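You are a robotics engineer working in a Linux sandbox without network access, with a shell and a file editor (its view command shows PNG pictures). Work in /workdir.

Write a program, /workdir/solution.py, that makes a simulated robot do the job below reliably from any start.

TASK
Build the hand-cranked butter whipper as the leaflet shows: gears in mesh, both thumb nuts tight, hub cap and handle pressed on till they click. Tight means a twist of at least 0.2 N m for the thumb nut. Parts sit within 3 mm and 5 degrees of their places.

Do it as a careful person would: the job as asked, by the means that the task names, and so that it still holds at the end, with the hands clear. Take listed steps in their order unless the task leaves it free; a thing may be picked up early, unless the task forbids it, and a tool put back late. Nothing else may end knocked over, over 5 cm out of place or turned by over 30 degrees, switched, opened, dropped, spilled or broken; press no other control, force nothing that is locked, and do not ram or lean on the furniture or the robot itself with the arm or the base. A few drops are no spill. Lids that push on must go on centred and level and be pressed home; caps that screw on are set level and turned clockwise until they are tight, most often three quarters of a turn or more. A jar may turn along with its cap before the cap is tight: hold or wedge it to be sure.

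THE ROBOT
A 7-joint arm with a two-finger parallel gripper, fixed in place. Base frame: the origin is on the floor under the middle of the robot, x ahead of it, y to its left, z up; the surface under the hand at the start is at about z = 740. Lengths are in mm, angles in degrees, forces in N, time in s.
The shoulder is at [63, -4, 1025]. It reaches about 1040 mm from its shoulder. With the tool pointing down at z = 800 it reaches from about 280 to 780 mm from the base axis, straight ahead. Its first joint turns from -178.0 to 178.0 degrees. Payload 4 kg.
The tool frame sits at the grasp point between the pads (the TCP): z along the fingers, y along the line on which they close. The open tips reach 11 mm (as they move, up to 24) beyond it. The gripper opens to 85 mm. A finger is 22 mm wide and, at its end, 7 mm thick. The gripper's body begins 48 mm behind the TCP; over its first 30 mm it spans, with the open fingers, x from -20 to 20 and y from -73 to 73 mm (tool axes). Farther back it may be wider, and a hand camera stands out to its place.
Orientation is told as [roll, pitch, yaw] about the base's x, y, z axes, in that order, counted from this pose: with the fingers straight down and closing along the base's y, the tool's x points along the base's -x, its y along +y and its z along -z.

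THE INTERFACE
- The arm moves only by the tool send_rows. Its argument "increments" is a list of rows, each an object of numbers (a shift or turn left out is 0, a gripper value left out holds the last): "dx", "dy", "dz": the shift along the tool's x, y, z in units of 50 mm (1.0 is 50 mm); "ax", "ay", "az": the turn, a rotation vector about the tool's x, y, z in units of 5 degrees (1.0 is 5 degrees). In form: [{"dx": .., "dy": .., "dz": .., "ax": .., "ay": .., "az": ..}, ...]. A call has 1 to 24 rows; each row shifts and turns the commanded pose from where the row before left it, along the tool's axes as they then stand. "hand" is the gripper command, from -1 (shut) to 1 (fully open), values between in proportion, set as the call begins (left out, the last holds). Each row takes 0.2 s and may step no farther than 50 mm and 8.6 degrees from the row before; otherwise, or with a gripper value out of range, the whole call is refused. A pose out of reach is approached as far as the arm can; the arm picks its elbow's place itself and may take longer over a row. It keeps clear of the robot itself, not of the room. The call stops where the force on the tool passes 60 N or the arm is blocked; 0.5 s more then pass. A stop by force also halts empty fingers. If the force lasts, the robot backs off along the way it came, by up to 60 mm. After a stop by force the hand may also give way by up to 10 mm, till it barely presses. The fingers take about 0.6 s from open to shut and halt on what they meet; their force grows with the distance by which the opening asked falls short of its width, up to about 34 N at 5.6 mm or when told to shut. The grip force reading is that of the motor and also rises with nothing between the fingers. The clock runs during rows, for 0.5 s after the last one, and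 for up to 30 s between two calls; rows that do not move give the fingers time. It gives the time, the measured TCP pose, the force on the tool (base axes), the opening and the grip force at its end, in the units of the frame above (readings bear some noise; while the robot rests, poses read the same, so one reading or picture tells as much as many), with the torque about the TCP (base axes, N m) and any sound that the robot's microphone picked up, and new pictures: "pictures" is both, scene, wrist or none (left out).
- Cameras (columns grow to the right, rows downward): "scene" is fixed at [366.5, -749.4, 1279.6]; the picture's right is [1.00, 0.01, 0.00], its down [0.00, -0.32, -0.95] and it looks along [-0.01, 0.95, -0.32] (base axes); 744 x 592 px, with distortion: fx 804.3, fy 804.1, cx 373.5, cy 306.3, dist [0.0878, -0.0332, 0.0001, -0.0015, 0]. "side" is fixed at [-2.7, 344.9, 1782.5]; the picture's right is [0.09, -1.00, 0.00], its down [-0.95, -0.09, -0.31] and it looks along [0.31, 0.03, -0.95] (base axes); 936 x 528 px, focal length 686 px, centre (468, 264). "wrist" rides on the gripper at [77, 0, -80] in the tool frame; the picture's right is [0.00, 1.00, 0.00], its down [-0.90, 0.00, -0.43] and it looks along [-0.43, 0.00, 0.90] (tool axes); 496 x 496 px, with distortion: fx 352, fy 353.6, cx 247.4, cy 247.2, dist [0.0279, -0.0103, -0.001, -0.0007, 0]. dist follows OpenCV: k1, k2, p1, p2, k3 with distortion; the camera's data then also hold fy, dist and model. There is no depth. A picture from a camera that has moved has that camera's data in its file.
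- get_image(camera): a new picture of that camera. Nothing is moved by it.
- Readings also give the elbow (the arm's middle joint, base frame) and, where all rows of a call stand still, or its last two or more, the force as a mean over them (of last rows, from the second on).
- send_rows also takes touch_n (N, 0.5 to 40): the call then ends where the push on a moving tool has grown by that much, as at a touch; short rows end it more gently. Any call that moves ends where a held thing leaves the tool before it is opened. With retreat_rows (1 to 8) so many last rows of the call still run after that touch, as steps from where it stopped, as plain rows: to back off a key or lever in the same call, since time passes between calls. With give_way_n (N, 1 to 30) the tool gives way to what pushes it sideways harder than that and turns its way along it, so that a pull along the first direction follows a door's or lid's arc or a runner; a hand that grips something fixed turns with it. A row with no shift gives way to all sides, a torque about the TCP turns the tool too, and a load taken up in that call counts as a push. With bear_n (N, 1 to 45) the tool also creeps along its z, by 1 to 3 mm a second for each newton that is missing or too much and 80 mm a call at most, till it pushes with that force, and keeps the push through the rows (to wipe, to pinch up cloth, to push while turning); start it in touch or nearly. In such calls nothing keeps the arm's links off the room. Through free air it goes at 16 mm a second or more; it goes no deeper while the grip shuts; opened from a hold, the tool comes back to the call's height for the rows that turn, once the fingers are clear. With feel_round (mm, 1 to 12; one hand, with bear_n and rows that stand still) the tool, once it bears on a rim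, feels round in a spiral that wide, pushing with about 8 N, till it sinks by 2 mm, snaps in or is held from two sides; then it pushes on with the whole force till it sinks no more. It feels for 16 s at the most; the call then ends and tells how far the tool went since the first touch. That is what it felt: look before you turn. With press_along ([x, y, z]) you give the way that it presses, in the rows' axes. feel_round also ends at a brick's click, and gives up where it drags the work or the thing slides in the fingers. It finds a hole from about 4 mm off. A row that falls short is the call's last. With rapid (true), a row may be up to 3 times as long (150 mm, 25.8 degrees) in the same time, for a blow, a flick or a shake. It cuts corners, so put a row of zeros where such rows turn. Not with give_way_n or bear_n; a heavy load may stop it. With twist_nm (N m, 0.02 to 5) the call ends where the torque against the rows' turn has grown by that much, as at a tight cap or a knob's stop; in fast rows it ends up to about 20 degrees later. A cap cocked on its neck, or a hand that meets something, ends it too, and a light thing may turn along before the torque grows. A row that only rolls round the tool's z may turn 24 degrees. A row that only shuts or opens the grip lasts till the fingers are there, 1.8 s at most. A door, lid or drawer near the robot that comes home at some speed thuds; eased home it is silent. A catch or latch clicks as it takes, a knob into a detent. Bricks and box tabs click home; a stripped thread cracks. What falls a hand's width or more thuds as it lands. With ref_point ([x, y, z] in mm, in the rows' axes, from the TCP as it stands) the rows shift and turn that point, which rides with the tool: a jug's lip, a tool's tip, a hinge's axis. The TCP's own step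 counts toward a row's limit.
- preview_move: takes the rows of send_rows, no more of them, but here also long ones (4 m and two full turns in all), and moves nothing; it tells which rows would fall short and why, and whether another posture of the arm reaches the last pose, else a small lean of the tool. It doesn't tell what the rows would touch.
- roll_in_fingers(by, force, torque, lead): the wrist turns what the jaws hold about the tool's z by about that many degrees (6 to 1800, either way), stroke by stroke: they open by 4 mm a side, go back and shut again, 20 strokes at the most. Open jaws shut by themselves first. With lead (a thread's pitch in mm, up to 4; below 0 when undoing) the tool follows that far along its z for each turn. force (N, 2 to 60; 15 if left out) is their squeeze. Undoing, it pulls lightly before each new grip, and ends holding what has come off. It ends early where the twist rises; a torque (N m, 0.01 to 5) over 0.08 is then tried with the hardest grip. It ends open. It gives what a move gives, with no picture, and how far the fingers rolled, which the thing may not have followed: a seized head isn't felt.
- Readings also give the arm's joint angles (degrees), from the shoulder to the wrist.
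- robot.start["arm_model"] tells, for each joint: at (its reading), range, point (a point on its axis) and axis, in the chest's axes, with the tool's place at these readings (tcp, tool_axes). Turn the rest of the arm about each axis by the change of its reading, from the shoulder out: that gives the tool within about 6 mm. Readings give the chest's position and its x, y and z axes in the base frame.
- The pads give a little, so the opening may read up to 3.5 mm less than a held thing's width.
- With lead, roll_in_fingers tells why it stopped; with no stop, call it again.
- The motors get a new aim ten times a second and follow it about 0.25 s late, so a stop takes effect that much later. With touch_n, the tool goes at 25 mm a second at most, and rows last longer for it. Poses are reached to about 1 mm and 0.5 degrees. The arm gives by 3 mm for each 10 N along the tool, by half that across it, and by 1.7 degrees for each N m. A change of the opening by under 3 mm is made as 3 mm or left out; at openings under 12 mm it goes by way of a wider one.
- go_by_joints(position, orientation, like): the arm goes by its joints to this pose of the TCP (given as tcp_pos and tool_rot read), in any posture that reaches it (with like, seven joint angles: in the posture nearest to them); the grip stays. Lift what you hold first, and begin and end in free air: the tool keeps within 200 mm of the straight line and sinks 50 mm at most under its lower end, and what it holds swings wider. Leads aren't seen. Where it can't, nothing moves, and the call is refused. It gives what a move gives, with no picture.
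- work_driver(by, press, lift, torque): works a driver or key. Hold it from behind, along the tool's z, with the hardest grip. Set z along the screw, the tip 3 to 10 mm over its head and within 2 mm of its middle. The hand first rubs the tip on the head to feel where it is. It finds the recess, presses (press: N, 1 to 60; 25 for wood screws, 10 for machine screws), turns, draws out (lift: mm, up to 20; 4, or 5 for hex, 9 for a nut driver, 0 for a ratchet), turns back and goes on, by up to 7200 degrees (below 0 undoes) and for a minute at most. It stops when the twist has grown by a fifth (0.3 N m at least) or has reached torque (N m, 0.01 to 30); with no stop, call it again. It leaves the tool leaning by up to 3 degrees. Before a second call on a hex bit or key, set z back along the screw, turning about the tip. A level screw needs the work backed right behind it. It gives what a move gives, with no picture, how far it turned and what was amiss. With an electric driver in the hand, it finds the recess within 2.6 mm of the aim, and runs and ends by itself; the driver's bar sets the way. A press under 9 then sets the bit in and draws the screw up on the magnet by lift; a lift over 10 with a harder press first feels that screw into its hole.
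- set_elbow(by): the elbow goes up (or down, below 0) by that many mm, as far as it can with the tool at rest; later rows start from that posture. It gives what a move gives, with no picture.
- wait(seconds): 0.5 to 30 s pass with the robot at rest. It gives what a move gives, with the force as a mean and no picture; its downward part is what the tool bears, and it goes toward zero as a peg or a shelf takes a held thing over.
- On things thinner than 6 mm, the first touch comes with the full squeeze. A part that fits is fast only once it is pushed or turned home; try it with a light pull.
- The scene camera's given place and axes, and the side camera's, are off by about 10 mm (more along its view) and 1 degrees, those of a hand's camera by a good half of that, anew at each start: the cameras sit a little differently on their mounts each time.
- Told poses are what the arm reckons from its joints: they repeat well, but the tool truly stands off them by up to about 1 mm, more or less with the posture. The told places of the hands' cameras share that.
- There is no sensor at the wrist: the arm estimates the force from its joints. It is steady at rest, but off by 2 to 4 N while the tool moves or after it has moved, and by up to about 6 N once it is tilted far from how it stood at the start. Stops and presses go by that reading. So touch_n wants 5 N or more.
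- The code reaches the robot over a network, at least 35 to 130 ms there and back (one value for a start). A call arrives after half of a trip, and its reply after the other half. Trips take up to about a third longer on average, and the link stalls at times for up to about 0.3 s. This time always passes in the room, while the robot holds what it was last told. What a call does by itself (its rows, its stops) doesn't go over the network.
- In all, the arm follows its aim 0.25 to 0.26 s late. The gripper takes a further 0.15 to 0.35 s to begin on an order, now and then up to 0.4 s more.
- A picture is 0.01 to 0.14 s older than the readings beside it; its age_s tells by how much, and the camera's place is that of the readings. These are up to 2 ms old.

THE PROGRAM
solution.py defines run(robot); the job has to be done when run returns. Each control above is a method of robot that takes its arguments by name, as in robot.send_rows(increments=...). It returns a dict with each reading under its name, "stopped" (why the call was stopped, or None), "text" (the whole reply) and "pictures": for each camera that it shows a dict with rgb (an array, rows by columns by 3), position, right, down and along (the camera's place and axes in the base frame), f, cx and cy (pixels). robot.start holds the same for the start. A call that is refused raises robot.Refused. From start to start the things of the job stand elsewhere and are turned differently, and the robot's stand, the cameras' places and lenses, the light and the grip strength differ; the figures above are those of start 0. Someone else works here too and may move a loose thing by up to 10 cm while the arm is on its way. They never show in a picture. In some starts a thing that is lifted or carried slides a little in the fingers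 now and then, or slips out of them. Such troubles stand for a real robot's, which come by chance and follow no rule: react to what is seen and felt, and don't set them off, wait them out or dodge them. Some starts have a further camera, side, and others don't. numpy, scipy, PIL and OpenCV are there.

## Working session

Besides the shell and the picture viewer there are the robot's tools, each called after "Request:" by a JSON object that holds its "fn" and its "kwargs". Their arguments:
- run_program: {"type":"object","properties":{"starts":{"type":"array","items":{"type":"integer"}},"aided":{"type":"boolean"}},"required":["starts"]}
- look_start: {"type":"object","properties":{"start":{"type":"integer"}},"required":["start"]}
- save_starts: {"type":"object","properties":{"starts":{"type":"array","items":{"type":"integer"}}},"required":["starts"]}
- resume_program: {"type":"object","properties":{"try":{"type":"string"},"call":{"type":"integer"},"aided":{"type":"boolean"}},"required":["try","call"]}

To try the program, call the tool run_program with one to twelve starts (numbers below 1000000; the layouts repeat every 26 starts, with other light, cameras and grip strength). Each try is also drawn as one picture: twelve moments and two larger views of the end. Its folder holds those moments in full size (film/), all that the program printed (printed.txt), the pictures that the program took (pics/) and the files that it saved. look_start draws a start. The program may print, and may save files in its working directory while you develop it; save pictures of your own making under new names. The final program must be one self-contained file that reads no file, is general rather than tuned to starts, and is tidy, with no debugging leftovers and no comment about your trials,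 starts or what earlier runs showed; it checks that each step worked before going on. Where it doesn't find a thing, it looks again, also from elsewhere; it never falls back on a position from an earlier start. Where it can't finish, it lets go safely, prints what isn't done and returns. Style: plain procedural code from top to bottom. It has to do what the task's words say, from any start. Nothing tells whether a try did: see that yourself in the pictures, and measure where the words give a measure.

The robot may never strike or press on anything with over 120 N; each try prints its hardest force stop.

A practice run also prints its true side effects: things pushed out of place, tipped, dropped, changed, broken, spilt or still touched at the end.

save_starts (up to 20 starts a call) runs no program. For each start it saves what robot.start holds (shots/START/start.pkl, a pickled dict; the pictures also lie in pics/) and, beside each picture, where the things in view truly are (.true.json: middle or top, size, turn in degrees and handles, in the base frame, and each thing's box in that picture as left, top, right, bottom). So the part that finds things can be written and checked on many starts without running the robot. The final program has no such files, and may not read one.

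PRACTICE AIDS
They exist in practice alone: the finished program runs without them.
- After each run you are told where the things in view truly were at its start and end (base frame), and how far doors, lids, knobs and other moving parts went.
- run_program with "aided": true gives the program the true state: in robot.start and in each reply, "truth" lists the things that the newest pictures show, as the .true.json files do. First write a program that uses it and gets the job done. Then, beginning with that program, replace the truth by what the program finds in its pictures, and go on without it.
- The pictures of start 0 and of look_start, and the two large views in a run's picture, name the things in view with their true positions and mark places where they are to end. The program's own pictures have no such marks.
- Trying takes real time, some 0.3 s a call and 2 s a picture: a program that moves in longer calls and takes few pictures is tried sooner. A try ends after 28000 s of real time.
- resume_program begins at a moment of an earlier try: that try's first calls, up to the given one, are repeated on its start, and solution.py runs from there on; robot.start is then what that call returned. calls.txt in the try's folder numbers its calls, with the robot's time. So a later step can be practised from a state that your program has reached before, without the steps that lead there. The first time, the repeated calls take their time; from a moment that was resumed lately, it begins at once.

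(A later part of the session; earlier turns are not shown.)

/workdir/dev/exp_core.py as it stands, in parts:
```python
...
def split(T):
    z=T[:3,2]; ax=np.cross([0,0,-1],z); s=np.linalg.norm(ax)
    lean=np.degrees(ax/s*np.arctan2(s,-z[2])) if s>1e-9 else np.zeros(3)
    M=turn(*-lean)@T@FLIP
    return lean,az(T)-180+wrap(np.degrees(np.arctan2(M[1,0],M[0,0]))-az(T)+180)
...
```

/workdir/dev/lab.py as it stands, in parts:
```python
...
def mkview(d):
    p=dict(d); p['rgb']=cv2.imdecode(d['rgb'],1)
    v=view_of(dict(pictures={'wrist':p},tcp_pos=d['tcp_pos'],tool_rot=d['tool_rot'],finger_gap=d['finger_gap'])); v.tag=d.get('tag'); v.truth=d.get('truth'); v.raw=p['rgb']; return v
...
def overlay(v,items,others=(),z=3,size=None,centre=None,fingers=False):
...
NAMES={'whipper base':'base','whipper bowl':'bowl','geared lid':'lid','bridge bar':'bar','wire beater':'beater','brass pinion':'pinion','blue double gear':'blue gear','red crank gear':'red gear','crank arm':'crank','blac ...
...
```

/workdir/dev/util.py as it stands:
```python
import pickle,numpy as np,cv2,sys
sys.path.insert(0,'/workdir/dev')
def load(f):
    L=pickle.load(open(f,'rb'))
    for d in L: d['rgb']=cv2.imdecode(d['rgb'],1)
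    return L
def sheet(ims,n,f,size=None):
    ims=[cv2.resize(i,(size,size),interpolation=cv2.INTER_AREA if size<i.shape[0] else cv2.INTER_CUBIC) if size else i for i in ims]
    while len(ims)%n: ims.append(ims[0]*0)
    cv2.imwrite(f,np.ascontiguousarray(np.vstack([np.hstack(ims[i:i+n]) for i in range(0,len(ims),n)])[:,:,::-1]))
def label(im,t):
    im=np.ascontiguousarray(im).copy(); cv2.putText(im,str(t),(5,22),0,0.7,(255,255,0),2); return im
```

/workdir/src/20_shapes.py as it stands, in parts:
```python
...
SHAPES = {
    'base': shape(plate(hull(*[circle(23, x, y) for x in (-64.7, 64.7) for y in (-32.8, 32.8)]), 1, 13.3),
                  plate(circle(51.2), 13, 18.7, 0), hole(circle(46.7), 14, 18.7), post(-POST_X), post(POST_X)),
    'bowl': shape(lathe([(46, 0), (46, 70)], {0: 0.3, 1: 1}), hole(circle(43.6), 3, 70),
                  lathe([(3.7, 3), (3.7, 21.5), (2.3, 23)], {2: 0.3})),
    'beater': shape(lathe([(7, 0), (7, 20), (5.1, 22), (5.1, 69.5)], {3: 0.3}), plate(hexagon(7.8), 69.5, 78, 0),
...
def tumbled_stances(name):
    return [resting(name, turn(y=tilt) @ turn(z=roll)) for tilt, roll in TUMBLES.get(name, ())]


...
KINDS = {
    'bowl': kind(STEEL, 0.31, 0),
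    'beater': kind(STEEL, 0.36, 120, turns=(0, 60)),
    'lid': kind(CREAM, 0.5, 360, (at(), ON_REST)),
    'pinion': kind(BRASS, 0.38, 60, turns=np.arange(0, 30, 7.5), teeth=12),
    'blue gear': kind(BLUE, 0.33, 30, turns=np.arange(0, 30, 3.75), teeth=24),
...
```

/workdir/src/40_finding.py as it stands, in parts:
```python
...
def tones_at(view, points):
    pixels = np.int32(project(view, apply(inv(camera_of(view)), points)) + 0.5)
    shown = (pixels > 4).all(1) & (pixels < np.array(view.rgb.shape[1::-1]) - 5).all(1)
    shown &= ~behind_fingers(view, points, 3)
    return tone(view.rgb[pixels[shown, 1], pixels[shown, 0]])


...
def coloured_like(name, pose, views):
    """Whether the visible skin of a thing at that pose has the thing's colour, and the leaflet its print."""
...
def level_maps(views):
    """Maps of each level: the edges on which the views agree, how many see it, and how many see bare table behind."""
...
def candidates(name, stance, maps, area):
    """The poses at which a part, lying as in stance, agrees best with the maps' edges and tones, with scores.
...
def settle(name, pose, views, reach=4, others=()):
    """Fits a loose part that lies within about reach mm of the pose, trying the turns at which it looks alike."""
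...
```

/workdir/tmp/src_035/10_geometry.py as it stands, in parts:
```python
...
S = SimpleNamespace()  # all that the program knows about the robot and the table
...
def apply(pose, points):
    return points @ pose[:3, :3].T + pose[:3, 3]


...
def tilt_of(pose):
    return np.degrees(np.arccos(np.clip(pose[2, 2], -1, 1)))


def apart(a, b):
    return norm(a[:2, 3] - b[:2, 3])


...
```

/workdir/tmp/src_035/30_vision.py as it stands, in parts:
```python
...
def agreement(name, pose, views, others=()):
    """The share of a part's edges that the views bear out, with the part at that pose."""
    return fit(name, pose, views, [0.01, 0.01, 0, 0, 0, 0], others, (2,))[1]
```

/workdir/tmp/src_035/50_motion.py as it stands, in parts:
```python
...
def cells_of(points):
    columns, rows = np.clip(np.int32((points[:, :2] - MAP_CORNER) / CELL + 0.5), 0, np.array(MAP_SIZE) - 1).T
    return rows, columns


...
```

```bash
cd /workdir && grep -v "grip \|free spot\|whipper" runs/040_start161/log.txt | cut -c1-200
```

```text
20 calibration 0.56 [ 1.1  2.  -9.8] [ 0.2 -0.1  0.2]
20 survey, missing []
20 ==== STEP 0 bowl clock 46.5
20 ==== RIG beater 113 46.5
20   turn over beater 74.59 0.0 -> 90.0 leans 40.0 50.0
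20 beater plan 74.59 [204.9 567.6 862.6] lean 40.0 rolls 2.0 146.84
21   confirm beater 19 0.7 [ 1.6 -0.4 -0. ] 0.19
24   around 20 left -0.74 0.7 [-0.1  0.1  0. ] [ 0.6  0.4 -0.7]
35 found again beater [756.5 469.4 777.2] from [777.9 424.  776.5]
35 UPSET beater seen [756.5 469.4 777.2] 116.15 lost False true [(array([721., 460., 758.]), 114)]
35   turn over beater 61.55 116.15 -> 11.38 leans 45.45 60.0
35 beater plan 61.55 [694.3 446.6 815.8] lean 45.45 rolls -12.14 -35.05
36   confirm beater 26 0.58 [ 0.4 -0.6  0.9] 0.0
39   around 27 left 0.21 0.54 [ 0.2  0.4 -0.1] [0.  0.1 0.3]
50 found again beater [579.7  40.8 740. ] from [582.   39.7 742. ]
50 beater plan 3.09 [579.7  40.8 861.2] lean 0.0 rolls -19.37 1.56
51   confirm beater 33 0.66 [ 0.3  0.1 -0. ] 0.37
54   around 34 left -0.48 0.62 [-0.3 -0.3  0.1] [ 0.4 -0.5 -0.3]
58   slid? 0.6 0.62 [ 0.7  0.1 -1.2] [0.4 0.5 0.2]
62 RIGHTED beater [207.7 579.8 740. ] true [(array([206., 585., 780.]), 0)]
62 ==== RIG blue gear 180 217.8
62   turn over blue gear 187.57 0.0 -> 90.0 leans 40.0 50.0
62 blue gear plan 187.57 [156.2 461.6 823. ] lean 40.0 rolls 67.65 147.96
63   confirm blue gear 38 0.77 [ 0.6 -0.4  0.2] -0.06
66   around 39 left -0.45 0.78 [ 0.2 -0.   0. ] [-0.   0.9  0.1]
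91 found again blue gear [753.2 424.5 765.9] from [752.5 424.  771.8]
91 UPSET blue gear seen [753.2 424.5 765.9] 89.76 lost False true [(array([741., 425., 766.]), 90)]
91   turn over blue gear 136.52 89.76 -> 89.75 leans 24.22 15.0
91 blue gear plan 136.52 [745.8 420.5 822.5] lean 24.22 rolls -25.86 -36.1
92   confirm blue gear 59 0.67 [ 0.3 -0.8  0.3] 2.9
95   around 60 left 0.82 0.65 [-0.   0.2  0.1] [-0.2  0.2  1. ]
105 found again blue gear [183.5 483.2 766.1] from [184.2 483.3 765.4]
105 UPSET blue gear seen [183.5 483.2 766.1] 91.35 lost False true [(array([177., 474., 766.]), 90)]
105   turn over blue gear 41.54 91.35 -> 178.64 leans 30.81 60.0
105 blue gear plan 41.54 [186.7 485.6 823.4] lean 30.81 rolls -4.32 -2.09
106   confirm blue gear 66 0.77 [-0.5  0.6 -0.3] -3.4
109   around 67 left 0.21 0.73 [ 0.1 -0.1  0.2] [ 0.4 -0.4  1. ]
119 found again blue gear [743.9 424.8 763.3] from [744. 424. 763.]
119 UPSET blue gear seen [743.9 424.8 763.3] 179.26 lost False true [(array([744., 427., 752.]), 180)]
119   turn over blue gear 151.07 179.26 -> 75.74 leans 55.0 50.0
119 blue gear plan 151.07 [728.8 416.1 812.3] lean 55.0 rolls -2.08 30.27
120   confirm blue gear 73 0.63 [ 0.5 -1.5  0.5] -30.09
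123   around 74 left -0.5 0.6 [-0.2  0.1 -0. ] [-0.1 -0.2 -0.5]
133 found again blue gear [236.7 477.7 763.1] from [171.8 476.  764.4]
133   turn over blue gear 147.58 178.6 -> 73.75 leans 45.0 60.0
133 blue gear plan 147.58 [222.6 480.9 814.1] lean 45.0 rolls 39.7 -2.11
134   confirm blue gear 80 0.75 [ 0.3 -0.8  0.2] -30.13
137   around 81 left 0.79 0.65 [ 0.1 -0.1 -0.1] [ 0.1 -0.9  0.9]
147 found again blue gear [783.4 448.7 763.4] from [736.9 419.9 764.4]
147   turn over blue gear 150.81 179.02 -> 75.41 leans 55.0 50.0
147 blue gear plan 150.81 [766.4 453.1 812.4] lean 55.0 rolls -35.29 30.26
149   confirm blue gear 87 0.68 [ 0.5 -0.7  0.5] -0.06
152   around 88 left 0.13 0.75 [-0.2  0.  -0. ] [0.4 0.3 0. ]
163 found again blue gear [238.9 473.7 763.4] from [171.8 476.  765. ]
163   turn over blue gear 147.77 178.85 -> 73.96 leans 45.0 60.0
163 blue gear plan 147.77 [224.8 476.5 814.3] lean 45.0 rolls 39.39 -2.11
164   confirm blue gear 94 0.75 [ 0.3 -0.7  0.1] -0.13
167   around 95 left 0.07 0.63 [-0.3  0.2 -0.3] [-0.4  0.3  0.5]
177 found again blue gear [715.8 412.5 740. ] from [736.9 419.9 765. ]
177 TROUBLE blue gear it does not stay upright
178 blue gear plan 10.34 [713.2 411.5 823.8] lean 16.0 rolls -15.19 51.75
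179   confirm blue gear 102 0.78 [0.7 0.2 0.3] 0.05
182   around 103 left 0.63 0.79 [-0.2 -0.1  0.1] [0.2 0.2 0.9]
190 RIGHTED blue gear [148.3 471.3 739.9] true [(array([147., 472., 751.]), 0)]
190 ==== RIG cap 90 719.0
190   turn over cap 159.84 0.0 -> 0.0 leans 24.0 24.0
190 cap plan 159.84 [261.7 332.8 813.6] lean 24.0 rolls 127.53 -2.96
191   way up 0.8 0.6 0.02
191   confirm cap 107 0.8 [ 0.4 -0.5 -0.1] 0.0
194   around 108 left -0.36 0.75 [-0.2  0.  -0.1] [-0.   0.6  0.1]
204 found again cap [743.6 424.8 740. ] from [744. 424. 746.]
204 UPSET cap seen [743.6 424.8 740. ] 0.0 lost False true [(array([743., 426., 746.]), 0)]
204   turn over cap 86.83 0.0 -> 90.0 leans 24.0 66.0
204 cap plan 86.83 [737.4 424.8 813.6] lean 24.0 rolls 135.25 84.85
206   way up 0.82 0.59 0.02
206   confirm cap 114 0.82 [-0.4 -0.5 -0.2] 0.0
209   around 115 left -0.97 0.72 [0.7 0.2 0.1] [-0.7  0.  -0.7]
220 found again cap [586.1  52.2 750. ] from [585.1  51.3 762. ]
220 UPSET cap seen [586.1  52.2 750. ] 90.0 lost False true [(array([582.,  47., 750.]), 90)]
220   turn over cap 60.1 90.0 -> 0.0 leans 56.36 35.0
220 cap plan 60.1 [578.8  29.1 816.9] lean 56.36 rolls 63.31 109.04
221   confirm cap 121 0.82 [ 0.5 -0.8  0. ] -1.78
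224   around 122 left 0.25 0.72 [-0.2  0.1 -0. ] [-0.7  0.4  0.5]
226   slid? 0.6 0.66 [-0.4  0.   0.6] [-0.1  5.5  1.3]
228    STOPPED stopped in row 24: the held thing left the tool; the commanded pose is now the measured one
228    heard thud
228 TROUBLE cap it slipped out of the fingers
263 found again cap [976.3 159.7 753.1] from [586.1  52.  784.5]
263   turn over cap 187.01 180.0 -> 90.0 leans 55.0 35.0
263 cap plan 187.01 [958.8 161.3 810.2] lean 55.0 rolls -11.73 110.47
265   way up 0.28 0.28 0.31
265   confirm cap 156 0.28 [-1.4  1.3 -0. ] -179.99
265 TROUBLE cap it is no longer where it was
272 found again cap [766.7 312.3 740. ] from [976.3 159.7 753.1]
272 cap plan 138.24 [763.9 311.5 813.3] lean 16.0 rolls -11.29 54.25
273   way up 0.68 0.7 0.52
273   confirm cap 161 0.7 [-1.1 -1.3 13. ] 179.93
273 TROUBLE cap it stands the other way up
276   turn over cap 291.34 180.0 -> 90.0 leans 45.0 45.0
276 cap plan 291.34 [761.9 297.2 812.2] lean 45.0 rolls -79.65 -30.93
278   way up 0.03 0.03 0.04
278   confirm cap 163 0.03 [  0.3  -1.2 -13. ] 0.0
278 TROUBLE cap it is no longer where it was
285 found again cap [766.7 311.8 740.2] from [765.6 311.  753. ]
285 cap plan 138.24 [764.  311.1 813.5] lean 16.0 rolls -11.26 54.25
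286   way up 0.7 0.72 0.55
286   confirm cap 168 0.72 [-1.1 -0.9 13. ] 0.0
286 TROUBLE cap it stands the other way up
289   turn over cap 291.34 180.0 -> 90.0 leans 45.0 45.0
289 cap plan 291.34 [761.9 297.2 812.2] lean 45.0 rolls -79.67 -30.91
291   way up 0.03 0.03 0.08
291   confirm cap 170 0.03 [  0.1   1.5 -13. ] -180.0
291 TROUBLE cap it is no longer where it was
291 FAILED cap no way with the cap
293 ==== STEP 1 beater clock 1084.4
293 ==== STEP 2 lid clock 1084.4
293 ==== STEP 3 pinion clock 1084.4
293 ==== STEP 4 blue gear clock 1084.4
293 ==== STEP 5 red gear clock 1084.4
293 ==== STEP 6 sleeve clock 1084.4
293 ==== STEP 7 sleeve clock 1084.4
293 ==== STEP 8 bar clock 1084.4
293 ==== STEP 9 nut clock 1084.4
293 ==== STEP 10 nut clock 1084.4
293 ==== STEP 11 crank clock 1084.4
293 ==== STEP 12 cap clock 1084.4
293 ==== STEP 13 handle clock 1084.4
```

```bash
cd /workdir && grep -v "grip \|free spot\|whipper\|STEP" runs/040_start162/log.txt | cut -c1-200
```

```text
19 calibration 0.6 [ 0.9  6.7 -5.1] [-0.4  0.2  0.3]
19 survey, missing []
19 ==== RIG nut 180 45.3
19   turn over nut 188.96 0.0 -> 90.0 leans 24.0 66.0
19 nut plan 188.96 [493.  280.5 814.1] lean 24.0 rolls 8.62 79.77
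20   way up 0.82 0.38 0.01
20   confirm nut 19 0.82 [0.  0.6 0.3] 0.0
23   around 20 left -0.03 0.84 [0.4 0.5 0. ] [-0.5 -0.6 -0.1]
61 UPSET nut seen [629.7  12.4 759.9] 90.0 lost True true [(array([394., 354., 746.]), 0), (array([625.,   8., 753.]), 90)]
92 FAILED nut the nut is nowhere to be seen
92 ==== RIG crank 90 280.1
92   turn over crank 48.53 0.0 -> 90.0 leans 30.0 60.0
92 crank plan 48.53 [420.1 173.1 805.5] lean 30.0 rolls 28.41 -89.43
93   confirm crank 85 0.77 [-0.5  0.9 -0.1] -0.14
96   around 86 left -0.03 0.69 [ 0.   0.1 -0.1] [ 0.5 -0.5  0.5]
101 TROUBLE crank it slipped out of the fingers
108 found again crank [779.4  51.5 754. ] from [461.7 277.4 777.3]
108   turn over crank 69.83 94.07 -> 4.08 leans 30.24 60.0
108 crank plan 69.83 [786.8  25.4 807.4] lean 30.24 rolls -105.87 96.06
110   confirm crank 93 0.18 [ 0.6 -1.8 -2.1] 1.2
110 TROUBLE crank it is no longer where it was
117 found again crank [857.  -54.6 748. ] from [779.4  51.5 754. ]
117   turn over crank 160.17 89.1 -> 89.1 leans 35.06 35.0
117 crank plan 160.17 [869.7 -74.8 806.2] lean 35.06 rolls 70.85 -79.78
118   confirm crank 98 0.53 [2.4 0.8 0.1] -0.66
121   around 99 left 0.38 0.43 [-0.5 -0.6 -0. ] [ 0.8 -0.2  0.3]
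122 TROUBLE crank the fingers did not close on it
125   turn over crank 158.34 87.81 -> 87.81 leans 35.06 35.0
125 crank plan 158.34 [871.9 -74.2 806.2] lean 35.06 rolls 70.12 -79.79
127   confirm crank 101 0.54 [-0.5 -0.4 -0.1] 0.06
130   around 102 left -0.12 0.51 [-0.  -0.2 -0. ] [ 1.3  0.2 -0.3]
131 TROUBLE crank the fingers did not close on it
134   turn over crank 160.05 89.06 -> 89.06 leans 35.06 35.0
134 crank plan 160.05 [871.5 -74.6 806.2] lean 35.06 rolls 70.24 -79.78
136   confirm crank 104 0.54 [ 1.   0.5 -0.1] -0.12
139   around 105 left 0.16 0.44 [-0.7 -0.5 -0. ] [ 1.1 -0.1  0.2]
140 TROUBLE crank the fingers did not close on it
143   turn over crank 159.53 88.16 -> 88.15 leans 35.07 35.0
143 crank plan 159.53 [872.4 -74.1 806.3] lean 35.07 rolls 69.56 -79.77
145   confirm crank 107 0.52 [-1.1 -0.2 -0. ] -0.07
148   around 108 left -0.44 0.44 [ 0.2 -0.2 -0. ] [ 0.5  0.7 -0.5]
149 TROUBLE crank the fingers did not close on it
152   turn over crank 160.74 89.02 -> 89.02 leans 35.09 35.0
152 crank plan 160.74 [871.4 -74.4 806.4] lean 35.09 rolls 69.55 -79.76
154   confirm crank 110 0.56 [1.2 0.5 0.2] 0.05
157   around 111 left 0.71 0.45 [-0.4 -0.4 -0. ] [1.8 0.8 0.7]
158 TROUBLE crank the fingers did not close on it
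158 FAILED crank no way with the crank
160 ==== RIG red gear 120 506.8
160   turn over red gear 79.1 0.0 -> 90.0 leans 40.0 50.0
160 red gear plan 79.1 [485.3 510.7 830.5] lean 40.0 rolls 45.95 -87.83
162   confirm red gear 112 0.79 [-0.7  0.6  0.4] 115.64
165   around 113 left -0.83 0.78 [-0.   0.1  0.1] [ 0.3  0.7 -0.9]
175 found again red gear [444.4 234.3 769.8] from [446.  232.4 769.7]
175 UPSET red gear seen [444.4 234.3 769.8] 121.07 lost False true [(array([443., 211., 756.]), 121)]
175   turn over red gear 71.78 121.07 -> 16.15 leans 55.09 50.0
175 red gear plan 71.78 [444.1 195.3 814.1] lean 55.09 rolls 88.81 -36.38
176   confirm red gear 119 0.61 [-0.6  0.3  0.4] -134.24
179   around 120 left 0.13 0.12 [-0.9 -2.3 -0. ] [0.4 0.5 0.3]
179 TROUBLE red gear the fingers did not get round it
185 found again red gear [440.8 242.4 770.3] from [443.8 234.6 770.2]
185   turn over red gear 71.54 121.04 -> 16.11 leans 55.07 50.0
185 red gear plan 71.54 [442.8 203.5 814.7] lean 55.07 rolls 89.85 -43.94
186   confirm red gear 125 0.6 [-0.9  0.5 -0.8] -133.82
189   around 126 left -0.18 0.18 [-0.9 -2.  -0. ] [-1.   0.6  0. ]
189 TROUBLE red gear the fingers did not get round it
192   turn over red gear 71.52 120.09 -> 15.51 leans 55.51 50.0
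192 red gear plan 71.52 [444.1 204.1 814.7] lean 55.51 rolls 86.68 -36.61
193   confirm red gear 128 0.21 [-2.1  0.7 -2.9] -149.56
193 TROUBLE red gear it is no longer where it was
199 found again red gear [437.1 251.5 770.1] from [439.9 242.9 769.5]
199   turn over red gear 71.62 121.06 -> 16.12 leans 55.07 50.0
199 red gear plan 71.62 [441.5 212.8 814.5] lean 55.07 rolls 90.68 -43.94
200   confirm red gear 133 0.55 [-0.7  0.7 -0.7] -133.78
203   around 134 left 0.26 0.05 [1.  0.6 0. ] [ 1.2 -0.2  0.6]
203 TROUBLE red gear the fingers did not get round it
209 found again red gear [431.8 258.9 768. ] from [436.4 252.2 769.4]
209   turn over red gear 72.61 121.02 -> 16.09 leans 55.09 50.0
209 red gear plan 72.61 [431.6 220.  812.4] lean 55.09 rolls 86.8 -43.94
210   confirm red gear 139 0.56 [-1.5  0.8  0.3] -134.09
213   around 140 left 22.31 0.09 [0.1 0.4 0. ] [ 0.3  0.1 23.1]
213 TROUBLE red gear the fingers did not get round it
219 found again red gear [430.4 265.8 769.9] from [430.4 259.7 768.3]
219   turn over red gear 73.73 121.22 -> 16.56 leans 55.38 50.0
219 red gear plan 73.73 [436.5 227.5 814.1] lean 55.38 rolls 100.12 -43.95
220   confirm red gear 145 0.55 [-0.9  0.9 -0.9] -111.48
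223   around 146 left -0.0 0.11 [-0.4  0.7  0. ] [ 0.1 -0.3 -0.2]
223 TROUBLE red gear the fingers did not get round it
223 FAILED red gear no way with the red gear
```

```bash
cd /workdir && grep -v "grip \|free spot\|whipper\|STEP" runs/040_start163/log.txt | cut -c1-200
```

```text
19 calibration 0.51 [-0.6  0.7  4.5] [-0.4 -0.1 -0.4]
19 survey, missing []
19 ==== RIG cap 180 45.8
19   turn over cap 206.28 0.0 -> 90.0 leans 24.0 66.0
19 cap plan 206.28 [448.2 291.9 813.3] lean 24.0 rolls 5.46 -82.16
20   way up 0.78 0.53 0.03
20   confirm cap 19 0.78 [-0.3 -0.7 -0.2] -180.0
23   around 20 left 0.31 0.67 [-0.3 -0.2  0. ] [-0.3 -0.9  0.5]
25   slid? 0.57 0.65 [ 0.8 -0.2 -0.3] [ 0.  -3.8  0. ]
26    STOPPED stopped in row 17: the held thing left the tool; the commanded pose is now the measured one
26 TROUBLE cap it slipped out of the fingers
32 found again cap [450.7 256.3 753. ] from [443.6 286.3 774.6]
32   turn over cap 179.43 180.0 -> 75.0 leans 45.0 60.0
32 cap plan 179.43 [462.5 248.2 812.2] lean 45.0 rolls -33.04 -79.82
33   way up 0.8 0.75 0.31
33   confirm cap 26 0.75 [ 0.3 -0.3 -0.2] -0.01
36   around 27 left 0.48 0.68 [-0.2  0.2 -0.1] [-0.5  1.   0.7]
40   slid? 0.48 0.56 [-0.  -0.1  0.3] [ -0.  -12.   -0.1]
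46 found again cap [566.3 219.3 752.9] from [544.9 229.  755.9]
46   turn over cap 183.08 180.0 -> 90.0 leans 45.0 45.0
46 cap plan 183.08 [555.2 228.2 812.2] lean 45.0 rolls -73.76 -31.5
48   way up 0.59 0.6 0.5
48   confirm cap 33 0.6 [0.6 0.  0.1] -0.01
51   around 34 left 0.58 0.58 [-0.1 -0.5  0. ] [-0.   0.7  0.7]
55   slid? 0.58 0.71 [-1.1  0.1 -1.2] [ 0.1 12.  -0.3]
61 found again cap [437.7 290.9 750. ] from [435.3 286.9 756.3]
61   turn over cap 66.75 90.0 -> 0.0 leans 46.92 45.0
61 cap plan 66.75 [423.1 306.4 818.9] lean 46.92 rolls -123.6 41.36
62   confirm cap 40 0.64 [ 0.7 -0.5 -0. ] -0.85
65   around 41 left 0.62 0.57 [-0.2 -0.2 -0. ] [ 0.  -0.6  1.2]
67   slid? 0.5 0.56 [-0.7  0.  -0.1] [ 0.   9.9 -0.3]
75 found again cap [544.8 231.2 739.8] from [550. 226. 752.]
75 cap plan 25.53 [544.8 231.2 811. ] lean 0.0 rolls 4.5 -6.84
76   way up 0.71 0.49 0.11
76   confirm cap 47 0.71 [-0.   0.2 -0.2] 0.0
79   around 48 left -0.59 0.62 [-0.1 -0.3 -0.1] [-0.3  0.7 -0.2]
86 RIGHTED cap [443.8 287.5 739.7] true [(array([445., 288., 746.]), 0)]
86 ==== RIG sleeve 90 331.6
86   turn over sleeve 78.23 0.0 -> 90.0 leans 24.0 66.0
86 sleeve plan 78.23 [346.3 637.4 822.2] lean 24.0 rolls 82.45 -146.48
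88   confirm sleeve 52 0.85 [ 0.3 -0.1 -0.6] 0.0
91   around 53 left -0.46 0.86 [ 0.8 -0.1 -0.2] [0.6 0.5 0.2]
102 found again sleeve [559.8 209.5 748.9] from [556.7 214.5 760.8]
102 UPSET sleeve seen [559.8 209.5 748.9] 90.0 lost False true [(array([353., 244., 753.]), 0), (array([554., 220., 749.]), 90)]
102   turn over sleeve 36.47 90.0 -> 0.0 leans 46.92 45.0
102 sleeve plan 36.47 [539.  232.5 818.9] lean 46.92 rolls 20.83 -26.31
103   confirm sleeve 59 0.84 [ 0.5 -0.7 -0.5] 0.05
106   around 60 left 1.19 0.83 [ 0.2 -0.1 -0.1] [ 0.3 -0.   1.7]
110    STOPPED stopped in row 7: the held thing left the tool; the commanded pose is now the measured one
110    heard thud
110 TROUBLE sleeve it slipped out of the fingers
144 found again sleeve [861.7 326.7 748.8] from [560.8 208.  783.3]
144   turn over sleeve 36.48 90.0 -> 0.0 leans 46.92 45.0
144 sleeve plan 36.48 [839.5 305.1 818.9] lean 46.92 rolls 0.6 41.22
146   confirm sleeve 94 0.35 [-1.6 -1.1 -0. ] -2.09
146 TROUBLE sleeve it is no longer where it was
152 found again sleeve [853.3 339.5 748.9] from [861.7 326.7 748.8]
152   turn over sleeve 36.5 90.0 -> 0.0 leans 46.92 45.0
152 sleeve plan 36.5 [832.1 316.9 818.9] lean 46.92 rolls 2.02 41.22
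153   confirm sleeve 99 0.2 [1.5 2.5 0. ] -5.86
153 TROUBLE sleeve it is no longer where it was
187 found again sleeve [853.3 339.6 748.9] from [853.3 339.5 748.9]
187   turn over sleeve 36.49 90.0 -> 0.0 leans 46.92 45.0
187 sleeve plan 36.49 [832.5 316.5 818.9] lean 46.92 rolls 2.86 41.22
189    STOPPED stopped in row 6: the force on the tool passed its limit at 60 N (the readings are from after the stop); the c
189 TROUBLE sleeve stopped in row 6: the force on the tool passed its limit at 60 N (the readings are from after the stop); the commanded pose is now the measured one
223 found again sleeve [711.5  45.6 748.6] from [853.3 339.6 748.9]
223   turn over sleeve 45.58 90.0 -> 0.0 leans 45.0 45.0
223 sleeve plan 45.58 [690.7  67.6 812.3] lean 45.0 rolls -56.88 41.24
225   confirm sleeve 164 0.31 [ 0.8 -0.   0. ] 0.25
225 TROUBLE sleeve it is no longer where it was
261 FAILED sleeve the sleeve is nowhere to be seen
261 ==== RIG pinion 90 824.9
261   turn over pinion 75.26 0.0 -> 90.0 leans 24.0 66.0
261 pinion plan 75.26 [315.8 656.5 813.3] lean 24.0 rolls -91.14 -146.54
262   confirm pinion 197 0.91 [-0.1  0.4 -0.1] 0.03
265   around 198 left 0.3 0.89 [ 0.1 -0.2  0. ] [-0.6  1.1  0.6]
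269   slid? 0.66 0.83 [ 1.2 -0.  -0.9] [-0.5  3.1 -0. ]
275 found again pinion [695.  -72.6 754. ] from [552.5 221.7 759.9]
275 UPSET pinion seen [695.  -72.6 754. ] 90.79 lost False true [(array([550., 228., 754.]), 90)]
275   turn over pinion 253.76 90.79 -> 90.79 leans 0.05 0.0
275 pinion plan 253.76 [699.2 -69.8 812.1] lean 0.05 rolls 40.46 5.24
276   confirm pinion 204 0.16 [ 0.4  1.2 -0.2] 1.76
276 TROUBLE pinion it is no longer where it was
282 found again pinion [618.  -10.8 755.1] from [695.  -72.6 754. ]
282   turn over pinion 120.42 88.82 -> 1.23 leans 33.27 60.0
282 pinion plan 120.42 [604.4  -5.2 820.3] lean 33.27 rolls 127.81 -145.25
284   confirm pinion 209 0.06 [ 0.3 -0.7  0.6] 1.98
284 TROUBLE pinion it is no longer where it was
290 found again pinion [589.1  89.8 756.6] from [618.  -10.8 755.1]
290   turn over pinion 138.64 92.8 -> 93.04 leans 22.63 0.0
290 pinion plan 138.64 [585.2  98.4 820.9] lean 22.63 rolls -40.07 5.24
291   confirm pinion 214 0.16 [ 1.4  0.  -0.9] -2.13
291 TROUBLE pinion it is no longer where it was
297 found again pinion [586.7  79.8 751.9] from [589.1  89.8 756.6]
297   turn over pinion 140.79 95.55 -> 95.6 leans 7.36 0.0
297 pinion plan 140.79 [582.2  76.7 814.7] lean 7.36 rolls 12.34 5.24
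298   confirm pinion 219 0.14 [ 1.6 -1.  -0.1] -3.93
298 TROUBLE pinion it is no longer where it was
304 found again pinion [590.4 104.1 757.2] from [586.7  79.8 751.9]
304   turn over pinion 142.26 95.63 -> 96.11 leans 22.76 0.0
304 pinion plan 142.26 [582.4  99.2 820.9] lean 22.76 rolls 4.76 5.24
305   confirm pinion 224 0.08 [-0.7  0.9 -0.1] -6.98
305 TROUBLE pinion it is no longer where it was
311 found again pinion [592.  100.8 748.7] from [590.4 104.1 757.2]
311   turn over pinion 142.14 94.98 -> 94.98 leans 0.21 0.0
311 pinion plan 142.14 [587.  101.6 811.3] lean 0.21 rolls -20.92 5.24
312    STOPPED stopped in row 13: the held thing left the tool; the commanded pose is now the measured one
312 TROUBLE pinion stopped in row 13: the held thing left the tool; the commanded pose is now the measured one
312 FAILED pinion no way with the pinion
```

```bash
cd /workdir && cat > tmp/t3.py <<'E'
exec(open('/workdir/dev/lab.py').read())
r=sys.argv[1]; L=pickle.load(open(f'runs/{r}/shots.pkl','rb')); ims=[]
for k in map(int,sys.argv[2:]):
    x=L[k]; v=mkview(x); v.tool=x['tool']; S.mount=x['mount']; S.calibrated=True
    near=min([(n,p) for n,p,b in x['things'] if not b],key=lambda a:norm((a[1]-v.tool)[:3,3]-40*v.tool[:3,2]*0))
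    if x['held']: near=(x['held'][0],v.tool@x['held'][1])
    ims.append(label(overlay(v,[near],z=1),f'{k} {near[0]}'))
while len(ims)%4: ims.append(ims[0]*0)
cv2.imwrite('tmp/a.jpg',np.vstack([np.hstack(ims[i:i+4]) for i in range(0,len(ims),4)])[:,:,::-1])
E
python tmp/t3.py 040_start162 21 22 23 24 86 87 88 89 93 98 119 120
```

```text
(no output)
```

View /workdir/tmp/a.jpg

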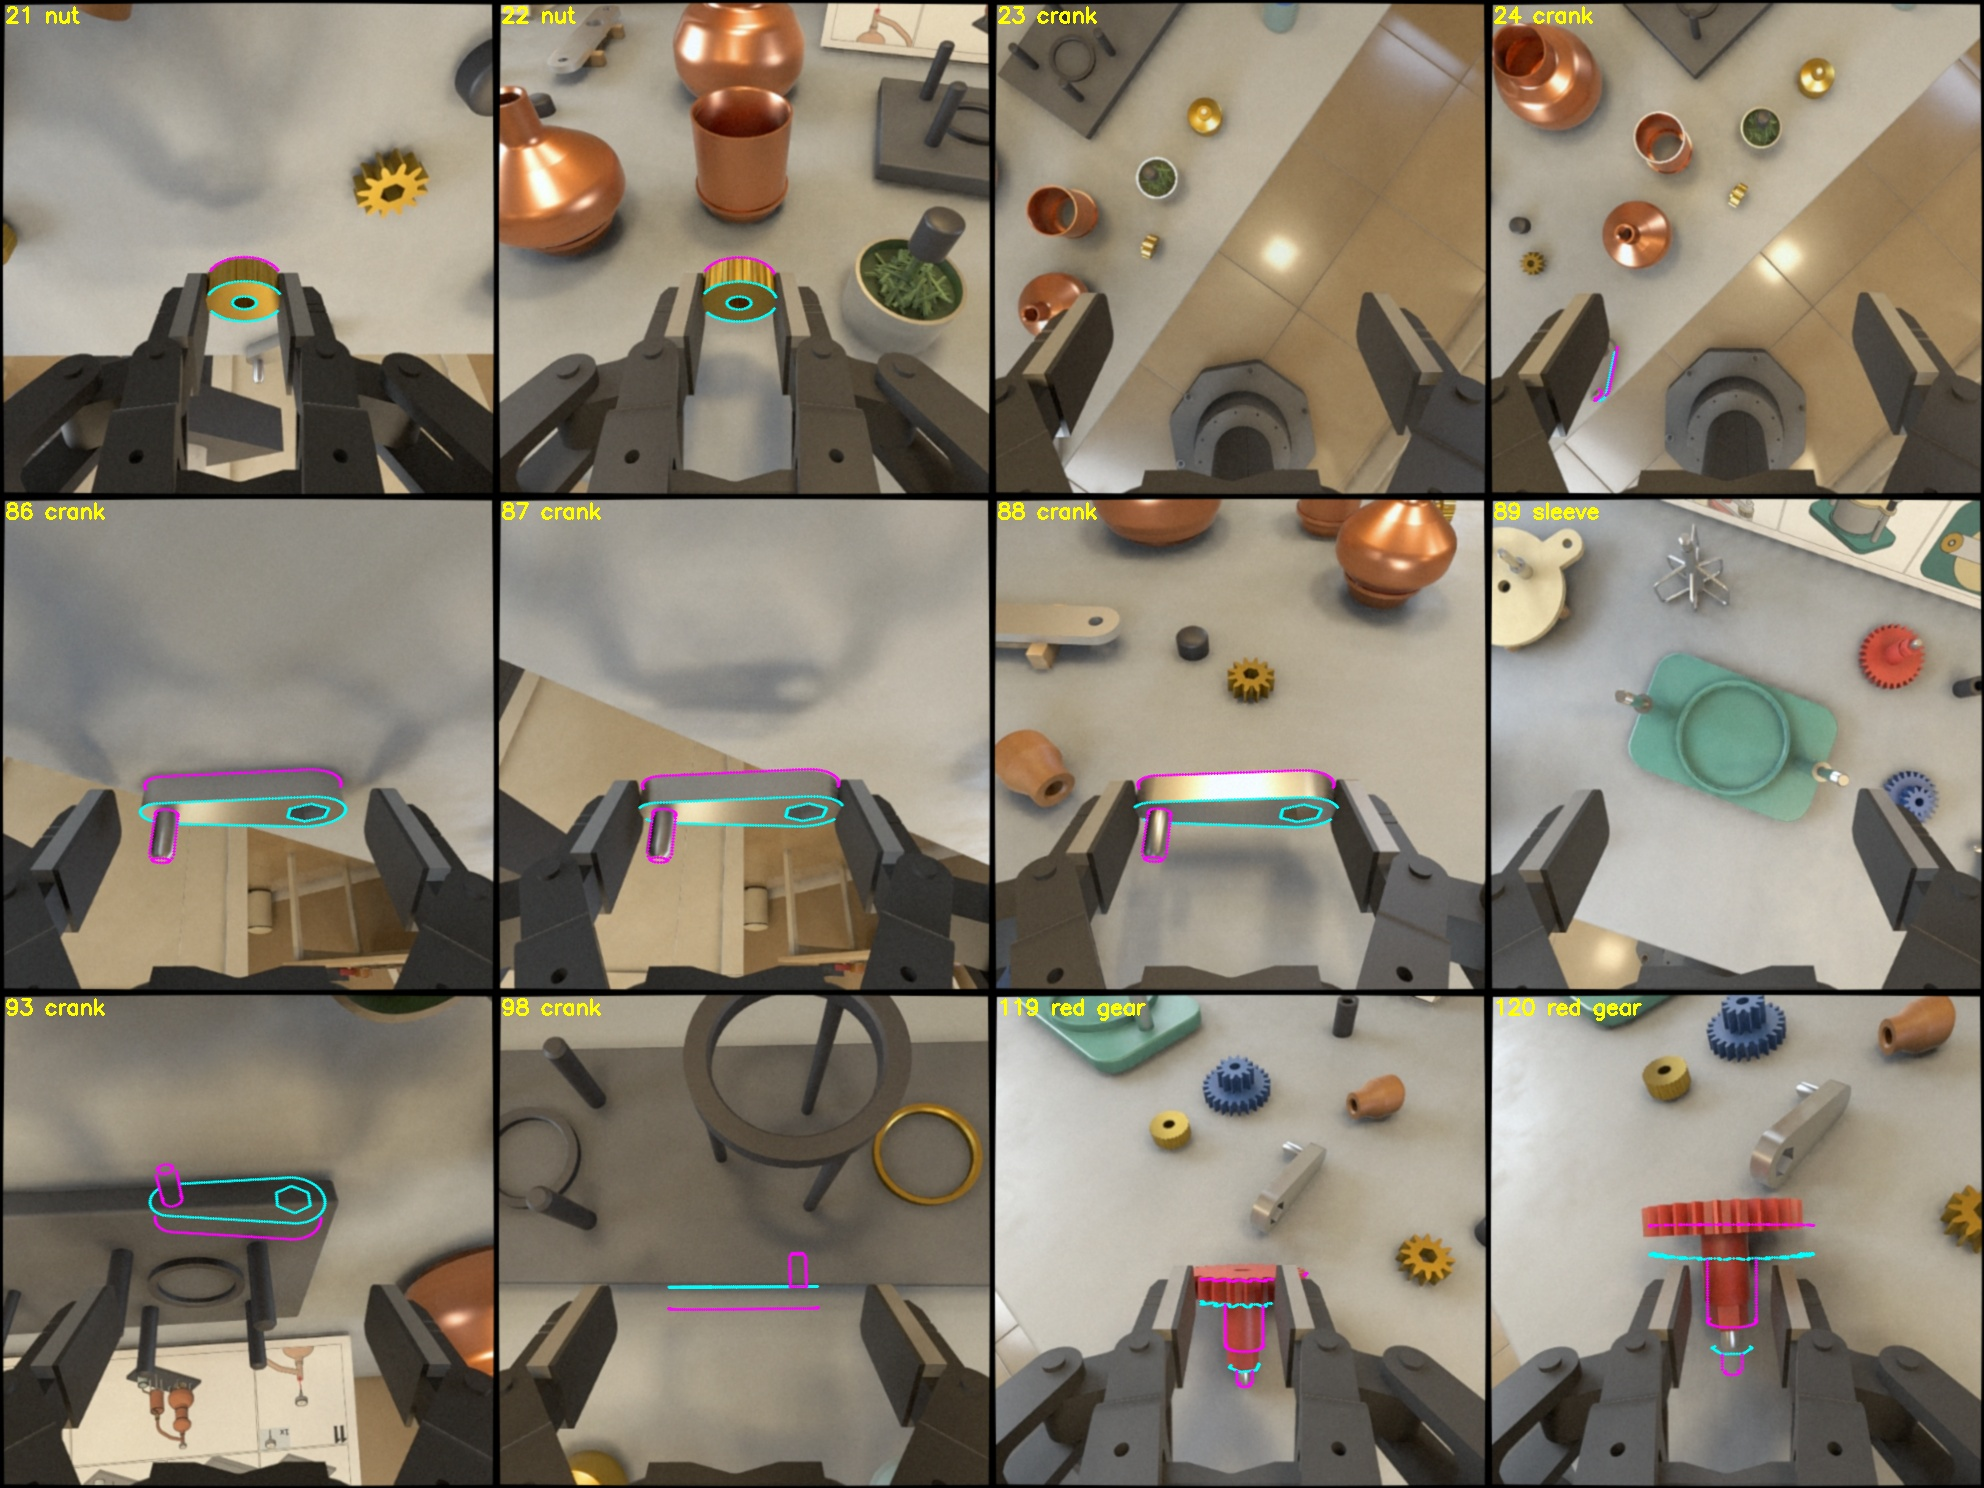

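```bash
cd /workdir && cat > tmp/t4.py <<'E'
exec(open('/workdir/dev/lab.py').read())
INV={v:k for k,v in NAMES.items()}
def showing(name,p,V): return [v for v in V if len(tones_at(v,apply(p,SHAPES[name].skin[::200])))]
def getv(L,k):
    v=mkview(L[k]); v.tool=L[k]['tool']; return v
for job in sys.argv[1:]:
    r,name,k0=job.split(':'); k0=int(k0); L=pickle.load(open(f'runs/{r}/shots.pkl','rb'))
    vars(S).update(pickle.load(open(sorted(glob.glob(f'runs/{r}/state_*.pkl'),key=lambda f:int(f.split('_')[-1][:-4]))[0],'rb'))[1])
    old=[getv(L,k) for k in range(14)]; V=[getv(L,k) for k in range(k0,k0+3)]; maps=level_maps(V)
    T=[t for v in V for t in v.truth if t['name']==INV[name]]; T=[t for t in T if t.get('tilt',0)>45] or T
    others=[p for n,p,b in L[k0]['things']]
    c=np.array(T[0]['centre']) if T else np.zeros(3)
    txt=''
    for j,st in enumerate([*KINDS[name].stances,*tumbled_stances(name)]):
        rows=[]
        for k,(p,sc) in enumerate(candidates(name,st,maps,S.open_table)):
            W=showing(name,p,V); d=norm(apply(p,SHAPES[name].skin).mean(0)[:2]-c[:2]); true=d<18
            if not W: continue
            col=coloured_like(name,p,W)
            if not col:
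                if true: txt+=f' (s{j} k{k} colour)'
                continue
            q,s=settle(name,p,W); O=showing(name,q,old); o=agreement(name,q,O) if O else 0
            if true: txt+=f' TRUE[t{tilt_of(st):.0f} k{k} {s:.2f}-{o:.2f} v{len(W)}]'
            elif min(apart(q,x) for x in others)>30: rows.append((s-o,s,o,q[:2,3].round()))
        if rows:
            a=max(rows,key=lambda a:a[0]); b=max(rows,key=lambda a:a[1]); txt+=f' F[t{tilt_of(st):.0f} {a[1]:.2f}-{a[2]:.2f}, max {b[1]:.2f}]'
    print(job,'true tilt',T[0].get('tilt',0) if T else None,'least',KINDS[name].least,'area',S.open_table[cells_of(c[None])][0],txt,flush=True)
E
(python tmp/t4.py 040_start162:nut:23 040_start162:crank:90 "040_start162:red gear:116" 040_start163:pinion:201 040_start163:sleeve:56 040_start163:cap:23 040_start163:cap:37 > tmp/o0.txt 2>&1 &); python tmp/t4.py 040_start160:lid:23 040_start160:lid:30 040_start160:nut:67 040_start161:beater:23 "040_start161:blue gear:70" "040_start161:blue gear:63" 040_start161:cap:118; sleep 8; cat tmp/o0.txt; grep -n "DROP" runs/038_start15[237]/log.txt | cut -c1-200
```

```text
040_start160:lid:23 true tilt 152 least 0.5 area True  TRUE[t0 k0 0.34-0.01 v3] TRUE[t0 k0 0.38-0.02 v3] F[t0 0.38-0.23, max 0.38] TRUE[t152 k0 0.79-0.01 v3] F[t152 0.38-0.18, max 0.38] TRUE[t161 k0 0.59-0.01 v3] TRUE[t142 k0 0.79-0.01 v3] F[t142 0.31-0.27, max 0.31]
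040_start160:lid:30 true tilt 0 least 0.5 area True  TRUE[t0 k0 0.90-0.00 v3] TRUE[t0 k0 0.90-0.00 v3] TRUE[t152 k0 0.47-0.01 v3] TRUE[t161 k0 0.92-0.00 v3] TRUE[t142 k0 0.36-0.01 v3]
040_start160:nut:67 true tilt 90 least 0.58 area True  TRUE[t0 k0 0.36-0.00 v3] F[t0 0.29-0.12, max 0.36] TRUE[t90 k0 0.73-0.00 v3] F[t90 0.44-0.16, max 0.44] TRUE[t180 k1 0.36-0.00 v3] F[t180 0.30-0.11, max 0.30]
040_start161:beater:23 true tilt 114 least 0.36 area True  TRUE[t0 k0 0.33-0.00 v3] F[t0 0.22-0.18, max 0.22] TRUE[t113 k0 0.56-0.00 v3] F[t113 0.31-0.22, max 0.31] TRUE[t113 k0 0.71-0.00 v3] F[t113 0.28-0.23, max 0.28]
040_start161:blue gear:70 true tilt None least 0.33 area False  F[t0 0.29-0.01, max 0.29] F[t90 0.34-0.01, max 0.34] F[t134 0.45-0.00, max 0.45] F[t180 0.70-0.00, max 0.70]
040_start161:blue gear:63 true tilt 90 least 0.33 area True  TRUE[t0 k0 0.21-0.15 v3] TRUE[t0 k1 0.20-0.17 v3] TRUE[t0 k2 0.18-0.08 v3] TRUE[t0 k3 0.20-0.24 v3] TRUE[t0 k4 0.20-0.13 v3] TRUE[t0 k5 0.21-0.09 v3] TRUE[t90 k0 0.83-0.19 v3] TRUE[t90 k1 0.29-0.21 v3] TRUE[t90 k3 0.29-0.06 v3] TRUE[t90 k4 0.35-0.26 v3] TRUE[t90 k9 0.32-0.14 v3] TRUE[t134 k0 0.31-0.20 v3] TRUE[t134 k1 0.24-0.06 v3] TRUE[t134 k2 0.21-0.20 v3] TRUE[t134 k3 0.23-0.26 v3] F[t134 0.20-0.06, max 0.20] TRUE[t180 k0 0.23-0.10 v3] TRUE[t180 k1 0.17-0.11 v3] TRUE[t180 k2 0.13-0.17 v3] TRUE[t180 k3 0.16-0.08 v3] TRUE[t180 k8 0.19-0.21 v3]
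040_start161:cap:118 true tilt 90 least 0.54 area True  TRUE[t0 k0 0.56-0.00 v3] F[t0 0.39-0.17, max 0.39] TRUE[t90 k0 0.78-0.00 v3] F[t90 0.41-0.31, max 0.43] TRUE[t180 k0 0.51-0.00 v3] F[t180 0.35-0.15, max 0.35]
040_start162:nut:23 true tilt 90 least 0.58 area True  TRUE[t0 k1 0.47-0.00 v3] F[t0 0.20-0.13, max 0.30] TRUE[t90 k6 0.44-0.00 v3] F[t90 0.38-0.16, max 0.38] TRUE[t180 k1 0.42-0.01 v3] F[t180 0.21-0.12, max 0.27]
040_start162:crank:90 true tilt 90 least 0.42 area True  F[t0 0.44-0.24, max 0.44] F[t90 0.63-0.13, max 0.69] F[t90 0.56-0.20, max 0.56] F[t158 0.63-0.15, max 0.63] F[t158 0.57-0.22, max 0.57]
040_start162:red gear:116 true tilt 121 least 0.33 area True  TRUE[t0 k0 0.23-0.00 v3] TRUE[t0 k1 0.18-0.00 v3] TRUE[t0 k6 0.16-0.00 v3] TRUE[t0 k8 0.15-0.01 v3] F[t0 0.18-0.00, max 0.18] TRUE[t121 k0 0.59-0.01 v3] TRUE[t121 k1 0.18-0.00 v3] TRUE[t121 k3 0.20-0.01 v3] TRUE[t121 k7 0.18-0.03 v3] F[t121 0.17-0.01, max 0.26]
040_start163:pinion:201 true tilt 90 least 0.38 area True  TRUE[t0 k2 0.28-0.00 v3] F[t0 0.31-0.22, max 0.31] F[t90 0.73-0.30, max 0.74]
040_start163:sleeve:56 true tilt 90 least 0.57 area True  TRUE[t0 k2 0.38-0.00 v3] TRUE[t0 k3 0.39-0.00 v3] F[t0 0.21-0.07, max 0.31] TRUE[t90 k0 0.82-0.00 v3] F[t90 0.54-0.07, max 0.54]
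040_start163:cap:23 true tilt 180 least 0.54 area True  TRUE[t0 k0 0.84-0.01 v3] F[t0 0.32-0.14, max 0.32] TRUE[t90 k2 0.46-0.01 v3] F[t90 0.31-0.20, max 0.31] TRUE[t180 k0 0.87-0.01 v3] F[t180 0.29-0.18, max 0.29]
040_start163:cap:37 true tilt 90 least 0.54 area True  TRUE[t0 k1 0.58-0.06 v3] F[t0 0.30-0.10, max 0.33] TRUE[t90 k0 0.68-0.14 v3] F[t90 0.30-0.24, max 0.31] TRUE[t180 k1 0.48-0.07 v3] F[t180 0.28-0.15, max 0.28]
runs/038_start152/log.txt:125:148 DROP crank 22/26 from [ 40.9  44.4 171.1] tilt 0.18 shot 72 truth [(array([ 65., 100.,  12.]), 90)]
runs/038_start153/log.txt:30:50 DROP lid 16/22 from [ -4.   47.7 111.2] tilt 0.18 shot 32 truth [(array([-10., 177.,  12.]), 152)]
runs/038_start157/log.txt:19:38 DROP beater 7/16 from [  8.2 113.2  60.1] tilt 0.4 shot 27 truth [(array([ 31., 188.,  24.]), 114)]
```

```bash
cd /workdir && python - <<'E'
import pickle
T=pickle.load(open('runs/040_start163/trace.pkl','rb'))
for k in (145,146,153,186,187,188,189,190,191,311,312): print(k,{a:b for a,b in T[k].items()})
E
python tmp/t3.py 040_start163 59 60 61 62 94 99 164 19 20 21 26 33
```

```text
145 {'clock': 513.0, 'tcp_pos': [839.7, 303.9, 967.4], 'tool_rot': [-13.1, 31.1, -158.0], 'joint angles': [15.8, 62.0, 3.2, 27.4, -22.0, 62.7, 15.9], 'contact_force': [-0.9, -0.6, 0.9], 'ft_torque': [-0.1, 0.04, -0.2], 'finger_gap': 28.8, 'grasp_force': 0.1, 'stopped': None}
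146 {'clock': 515.1, 'tcp_pos': [839.7, 298.8, 822.6], 'tool_rot': [-20.4, 43.5, -163.1], 'joint angles': [6.1, 64.8, -15.0, 60.8, -40.3, 20.5, 51.2], 'contact_force': [-8.1, -7.8, 7.8], 'ft_torque': [-0.48, -0.05, -0.65], 'finger_gap': 36.3, 'grasp_force': 3.1, 'stopped': None}
153 {'clock': 540.2, 'tcp_pos': [834.4, 310.4, 834.4], 'tool_rot': [-19.5, 44.4, -160.2], 'joint angles': [8.3, 63.5, -11.2, 60.9, -46.9, 22.8, 56.7], 'contact_force': [-11.0, -8.4, 16.4], 'ft_torque': [-0.54, -0.39, -0.66], 'finger_gap': 35.9, 'grasp_force': 2.1, 'stopped': None}
186 {'clock': 612.3, 'tcp_pos': [360.0, 501.3, 1112.9], 'tool_rot': [0.2, 25.0, -120.9], 'joint angles': [76.5, 20.1, 26.2, 76.4, -12.5, 60.7, 9.2], 'contact_force': [-1.8, 0.0, -0.7], 'ft_torque': [-0.14, -0.21, -0.34], 'finger_gap': 85.3, 'grasp_force': 0.0, 'stopped': None}
187 {'clock': 614.0, 'tcp_pos': [221.0, 561.4, 1111.9], 'tool_rot': [0.1, 25.1, -106.1], 'joint angles': [88.2, 19.7, 21.3, 76.5, -10.1, 60.2, 7.4], 'contact_force': [-2.6, -0.2, -1.3], 'ft_torque': [0.08, -0.25, -0.3], 'finger_gap': 85.3, 'grasp_force': 0.0, 'stopped': None}
188 {'clock': 633.7, 'tcp_pos': [832.9, 318.5, 968.2], 'tool_rot': [-16.7, 37.1, -156.2], 'joint angles': [19.6, 57.7, 17.2, 41.4, -46.6, 54.8, 33.6], 'contact_force': [-1.4, 0.1, -0.2], 'ft_torque': [-0.23, -0.16, -0.33], 'finger_gap': 29.2, 'grasp_force': 0.1, 'stopped': None}
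189 {'clock': 635.5, 'tcp_pos': [835.8, 310.1, 840.3], 'tool_rot': [-20.2, 43.9, -159.1], 'joint angles': [11.1, 63.0, -3.0, 59.1, -55.8, 29.3, 60.8], 'contact_force': [-5.5, -2.1, 0.9], 'ft_torque': [-0.14, 0.05, -0.28], 'finger_gap': 34.9, 'grasp_force': 0.0, 'stopped': 'stopped in row 6: the force on the tool passed its limit at 60 N (the readings are from after the stop); the commanded pose is now the measured one'}
190 {'clock': 641.2, 'tcp_pos': [836.2, 309.8, 841.5], 'tool_rot': [-20.4, 43.9, -158.9], 'joint angles': [10.9, 63.1, -3.1, 58.8, -55.7, 29.7, 60.8], 'contact_force': [-4.0, -2.3, 2.0], 'ft_torque': [-0.17, 0.04, -0.38], 'finger_gap': 46.0, 'grasp_force': 0.4, 'stopped': None}
191 {'clock': 644.1, 'tcp_pos': [837.4, 310.4, 969.1], 'tool_rot': [-20.3, 44.1, -158.9], 'joint angles': [14.0, 54.4, 4.6, 52.7, -48.2, 41.8, 44.9], 'contact_force': [-2.2, -0.8, -0.3], 'ft_torque': [-0.16, -0.11, -0.36], 'finger_gap': 40.7, 'grasp_force': 0.0, 'stopped': None}
311 {'clock': 1008.1, 'tcp_pos': [524.2, 188.8, 1049.6], 'tool_rot': [-0.3, 25.0, -158.0], 'joint angles': [55.1, 11.5, 40.7, 101.0, -14.0, 46.0, 13.0], 'contact_force': [-1.1, 0.5, 0.9], 'ft_torque': [-0.31, -0.08, -0.26], 'finger_gap': 85.3, 'grasp_force': 0.0, 'stopped': None}
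312 {'clock': 1018.3, 'tcp_pos': [590.0, 101.9, 819.4], 'tool_rot': [0.0, 0.5, 169.7], 'joint angles': [32.7, 48.6, 39.1, 85.9, -34.1, 57.3, 5.0], 'contact_force': [-0.9, 1.2, 5.0], 'ft_torque': [-0.07, 0.01, -0.2], 'finger_gap': 37.6, 'grasp_force': 1.2, 'stopped': 'stopped in row 13: the held thing left the tool; the commanded pose is now the measured one'}
```

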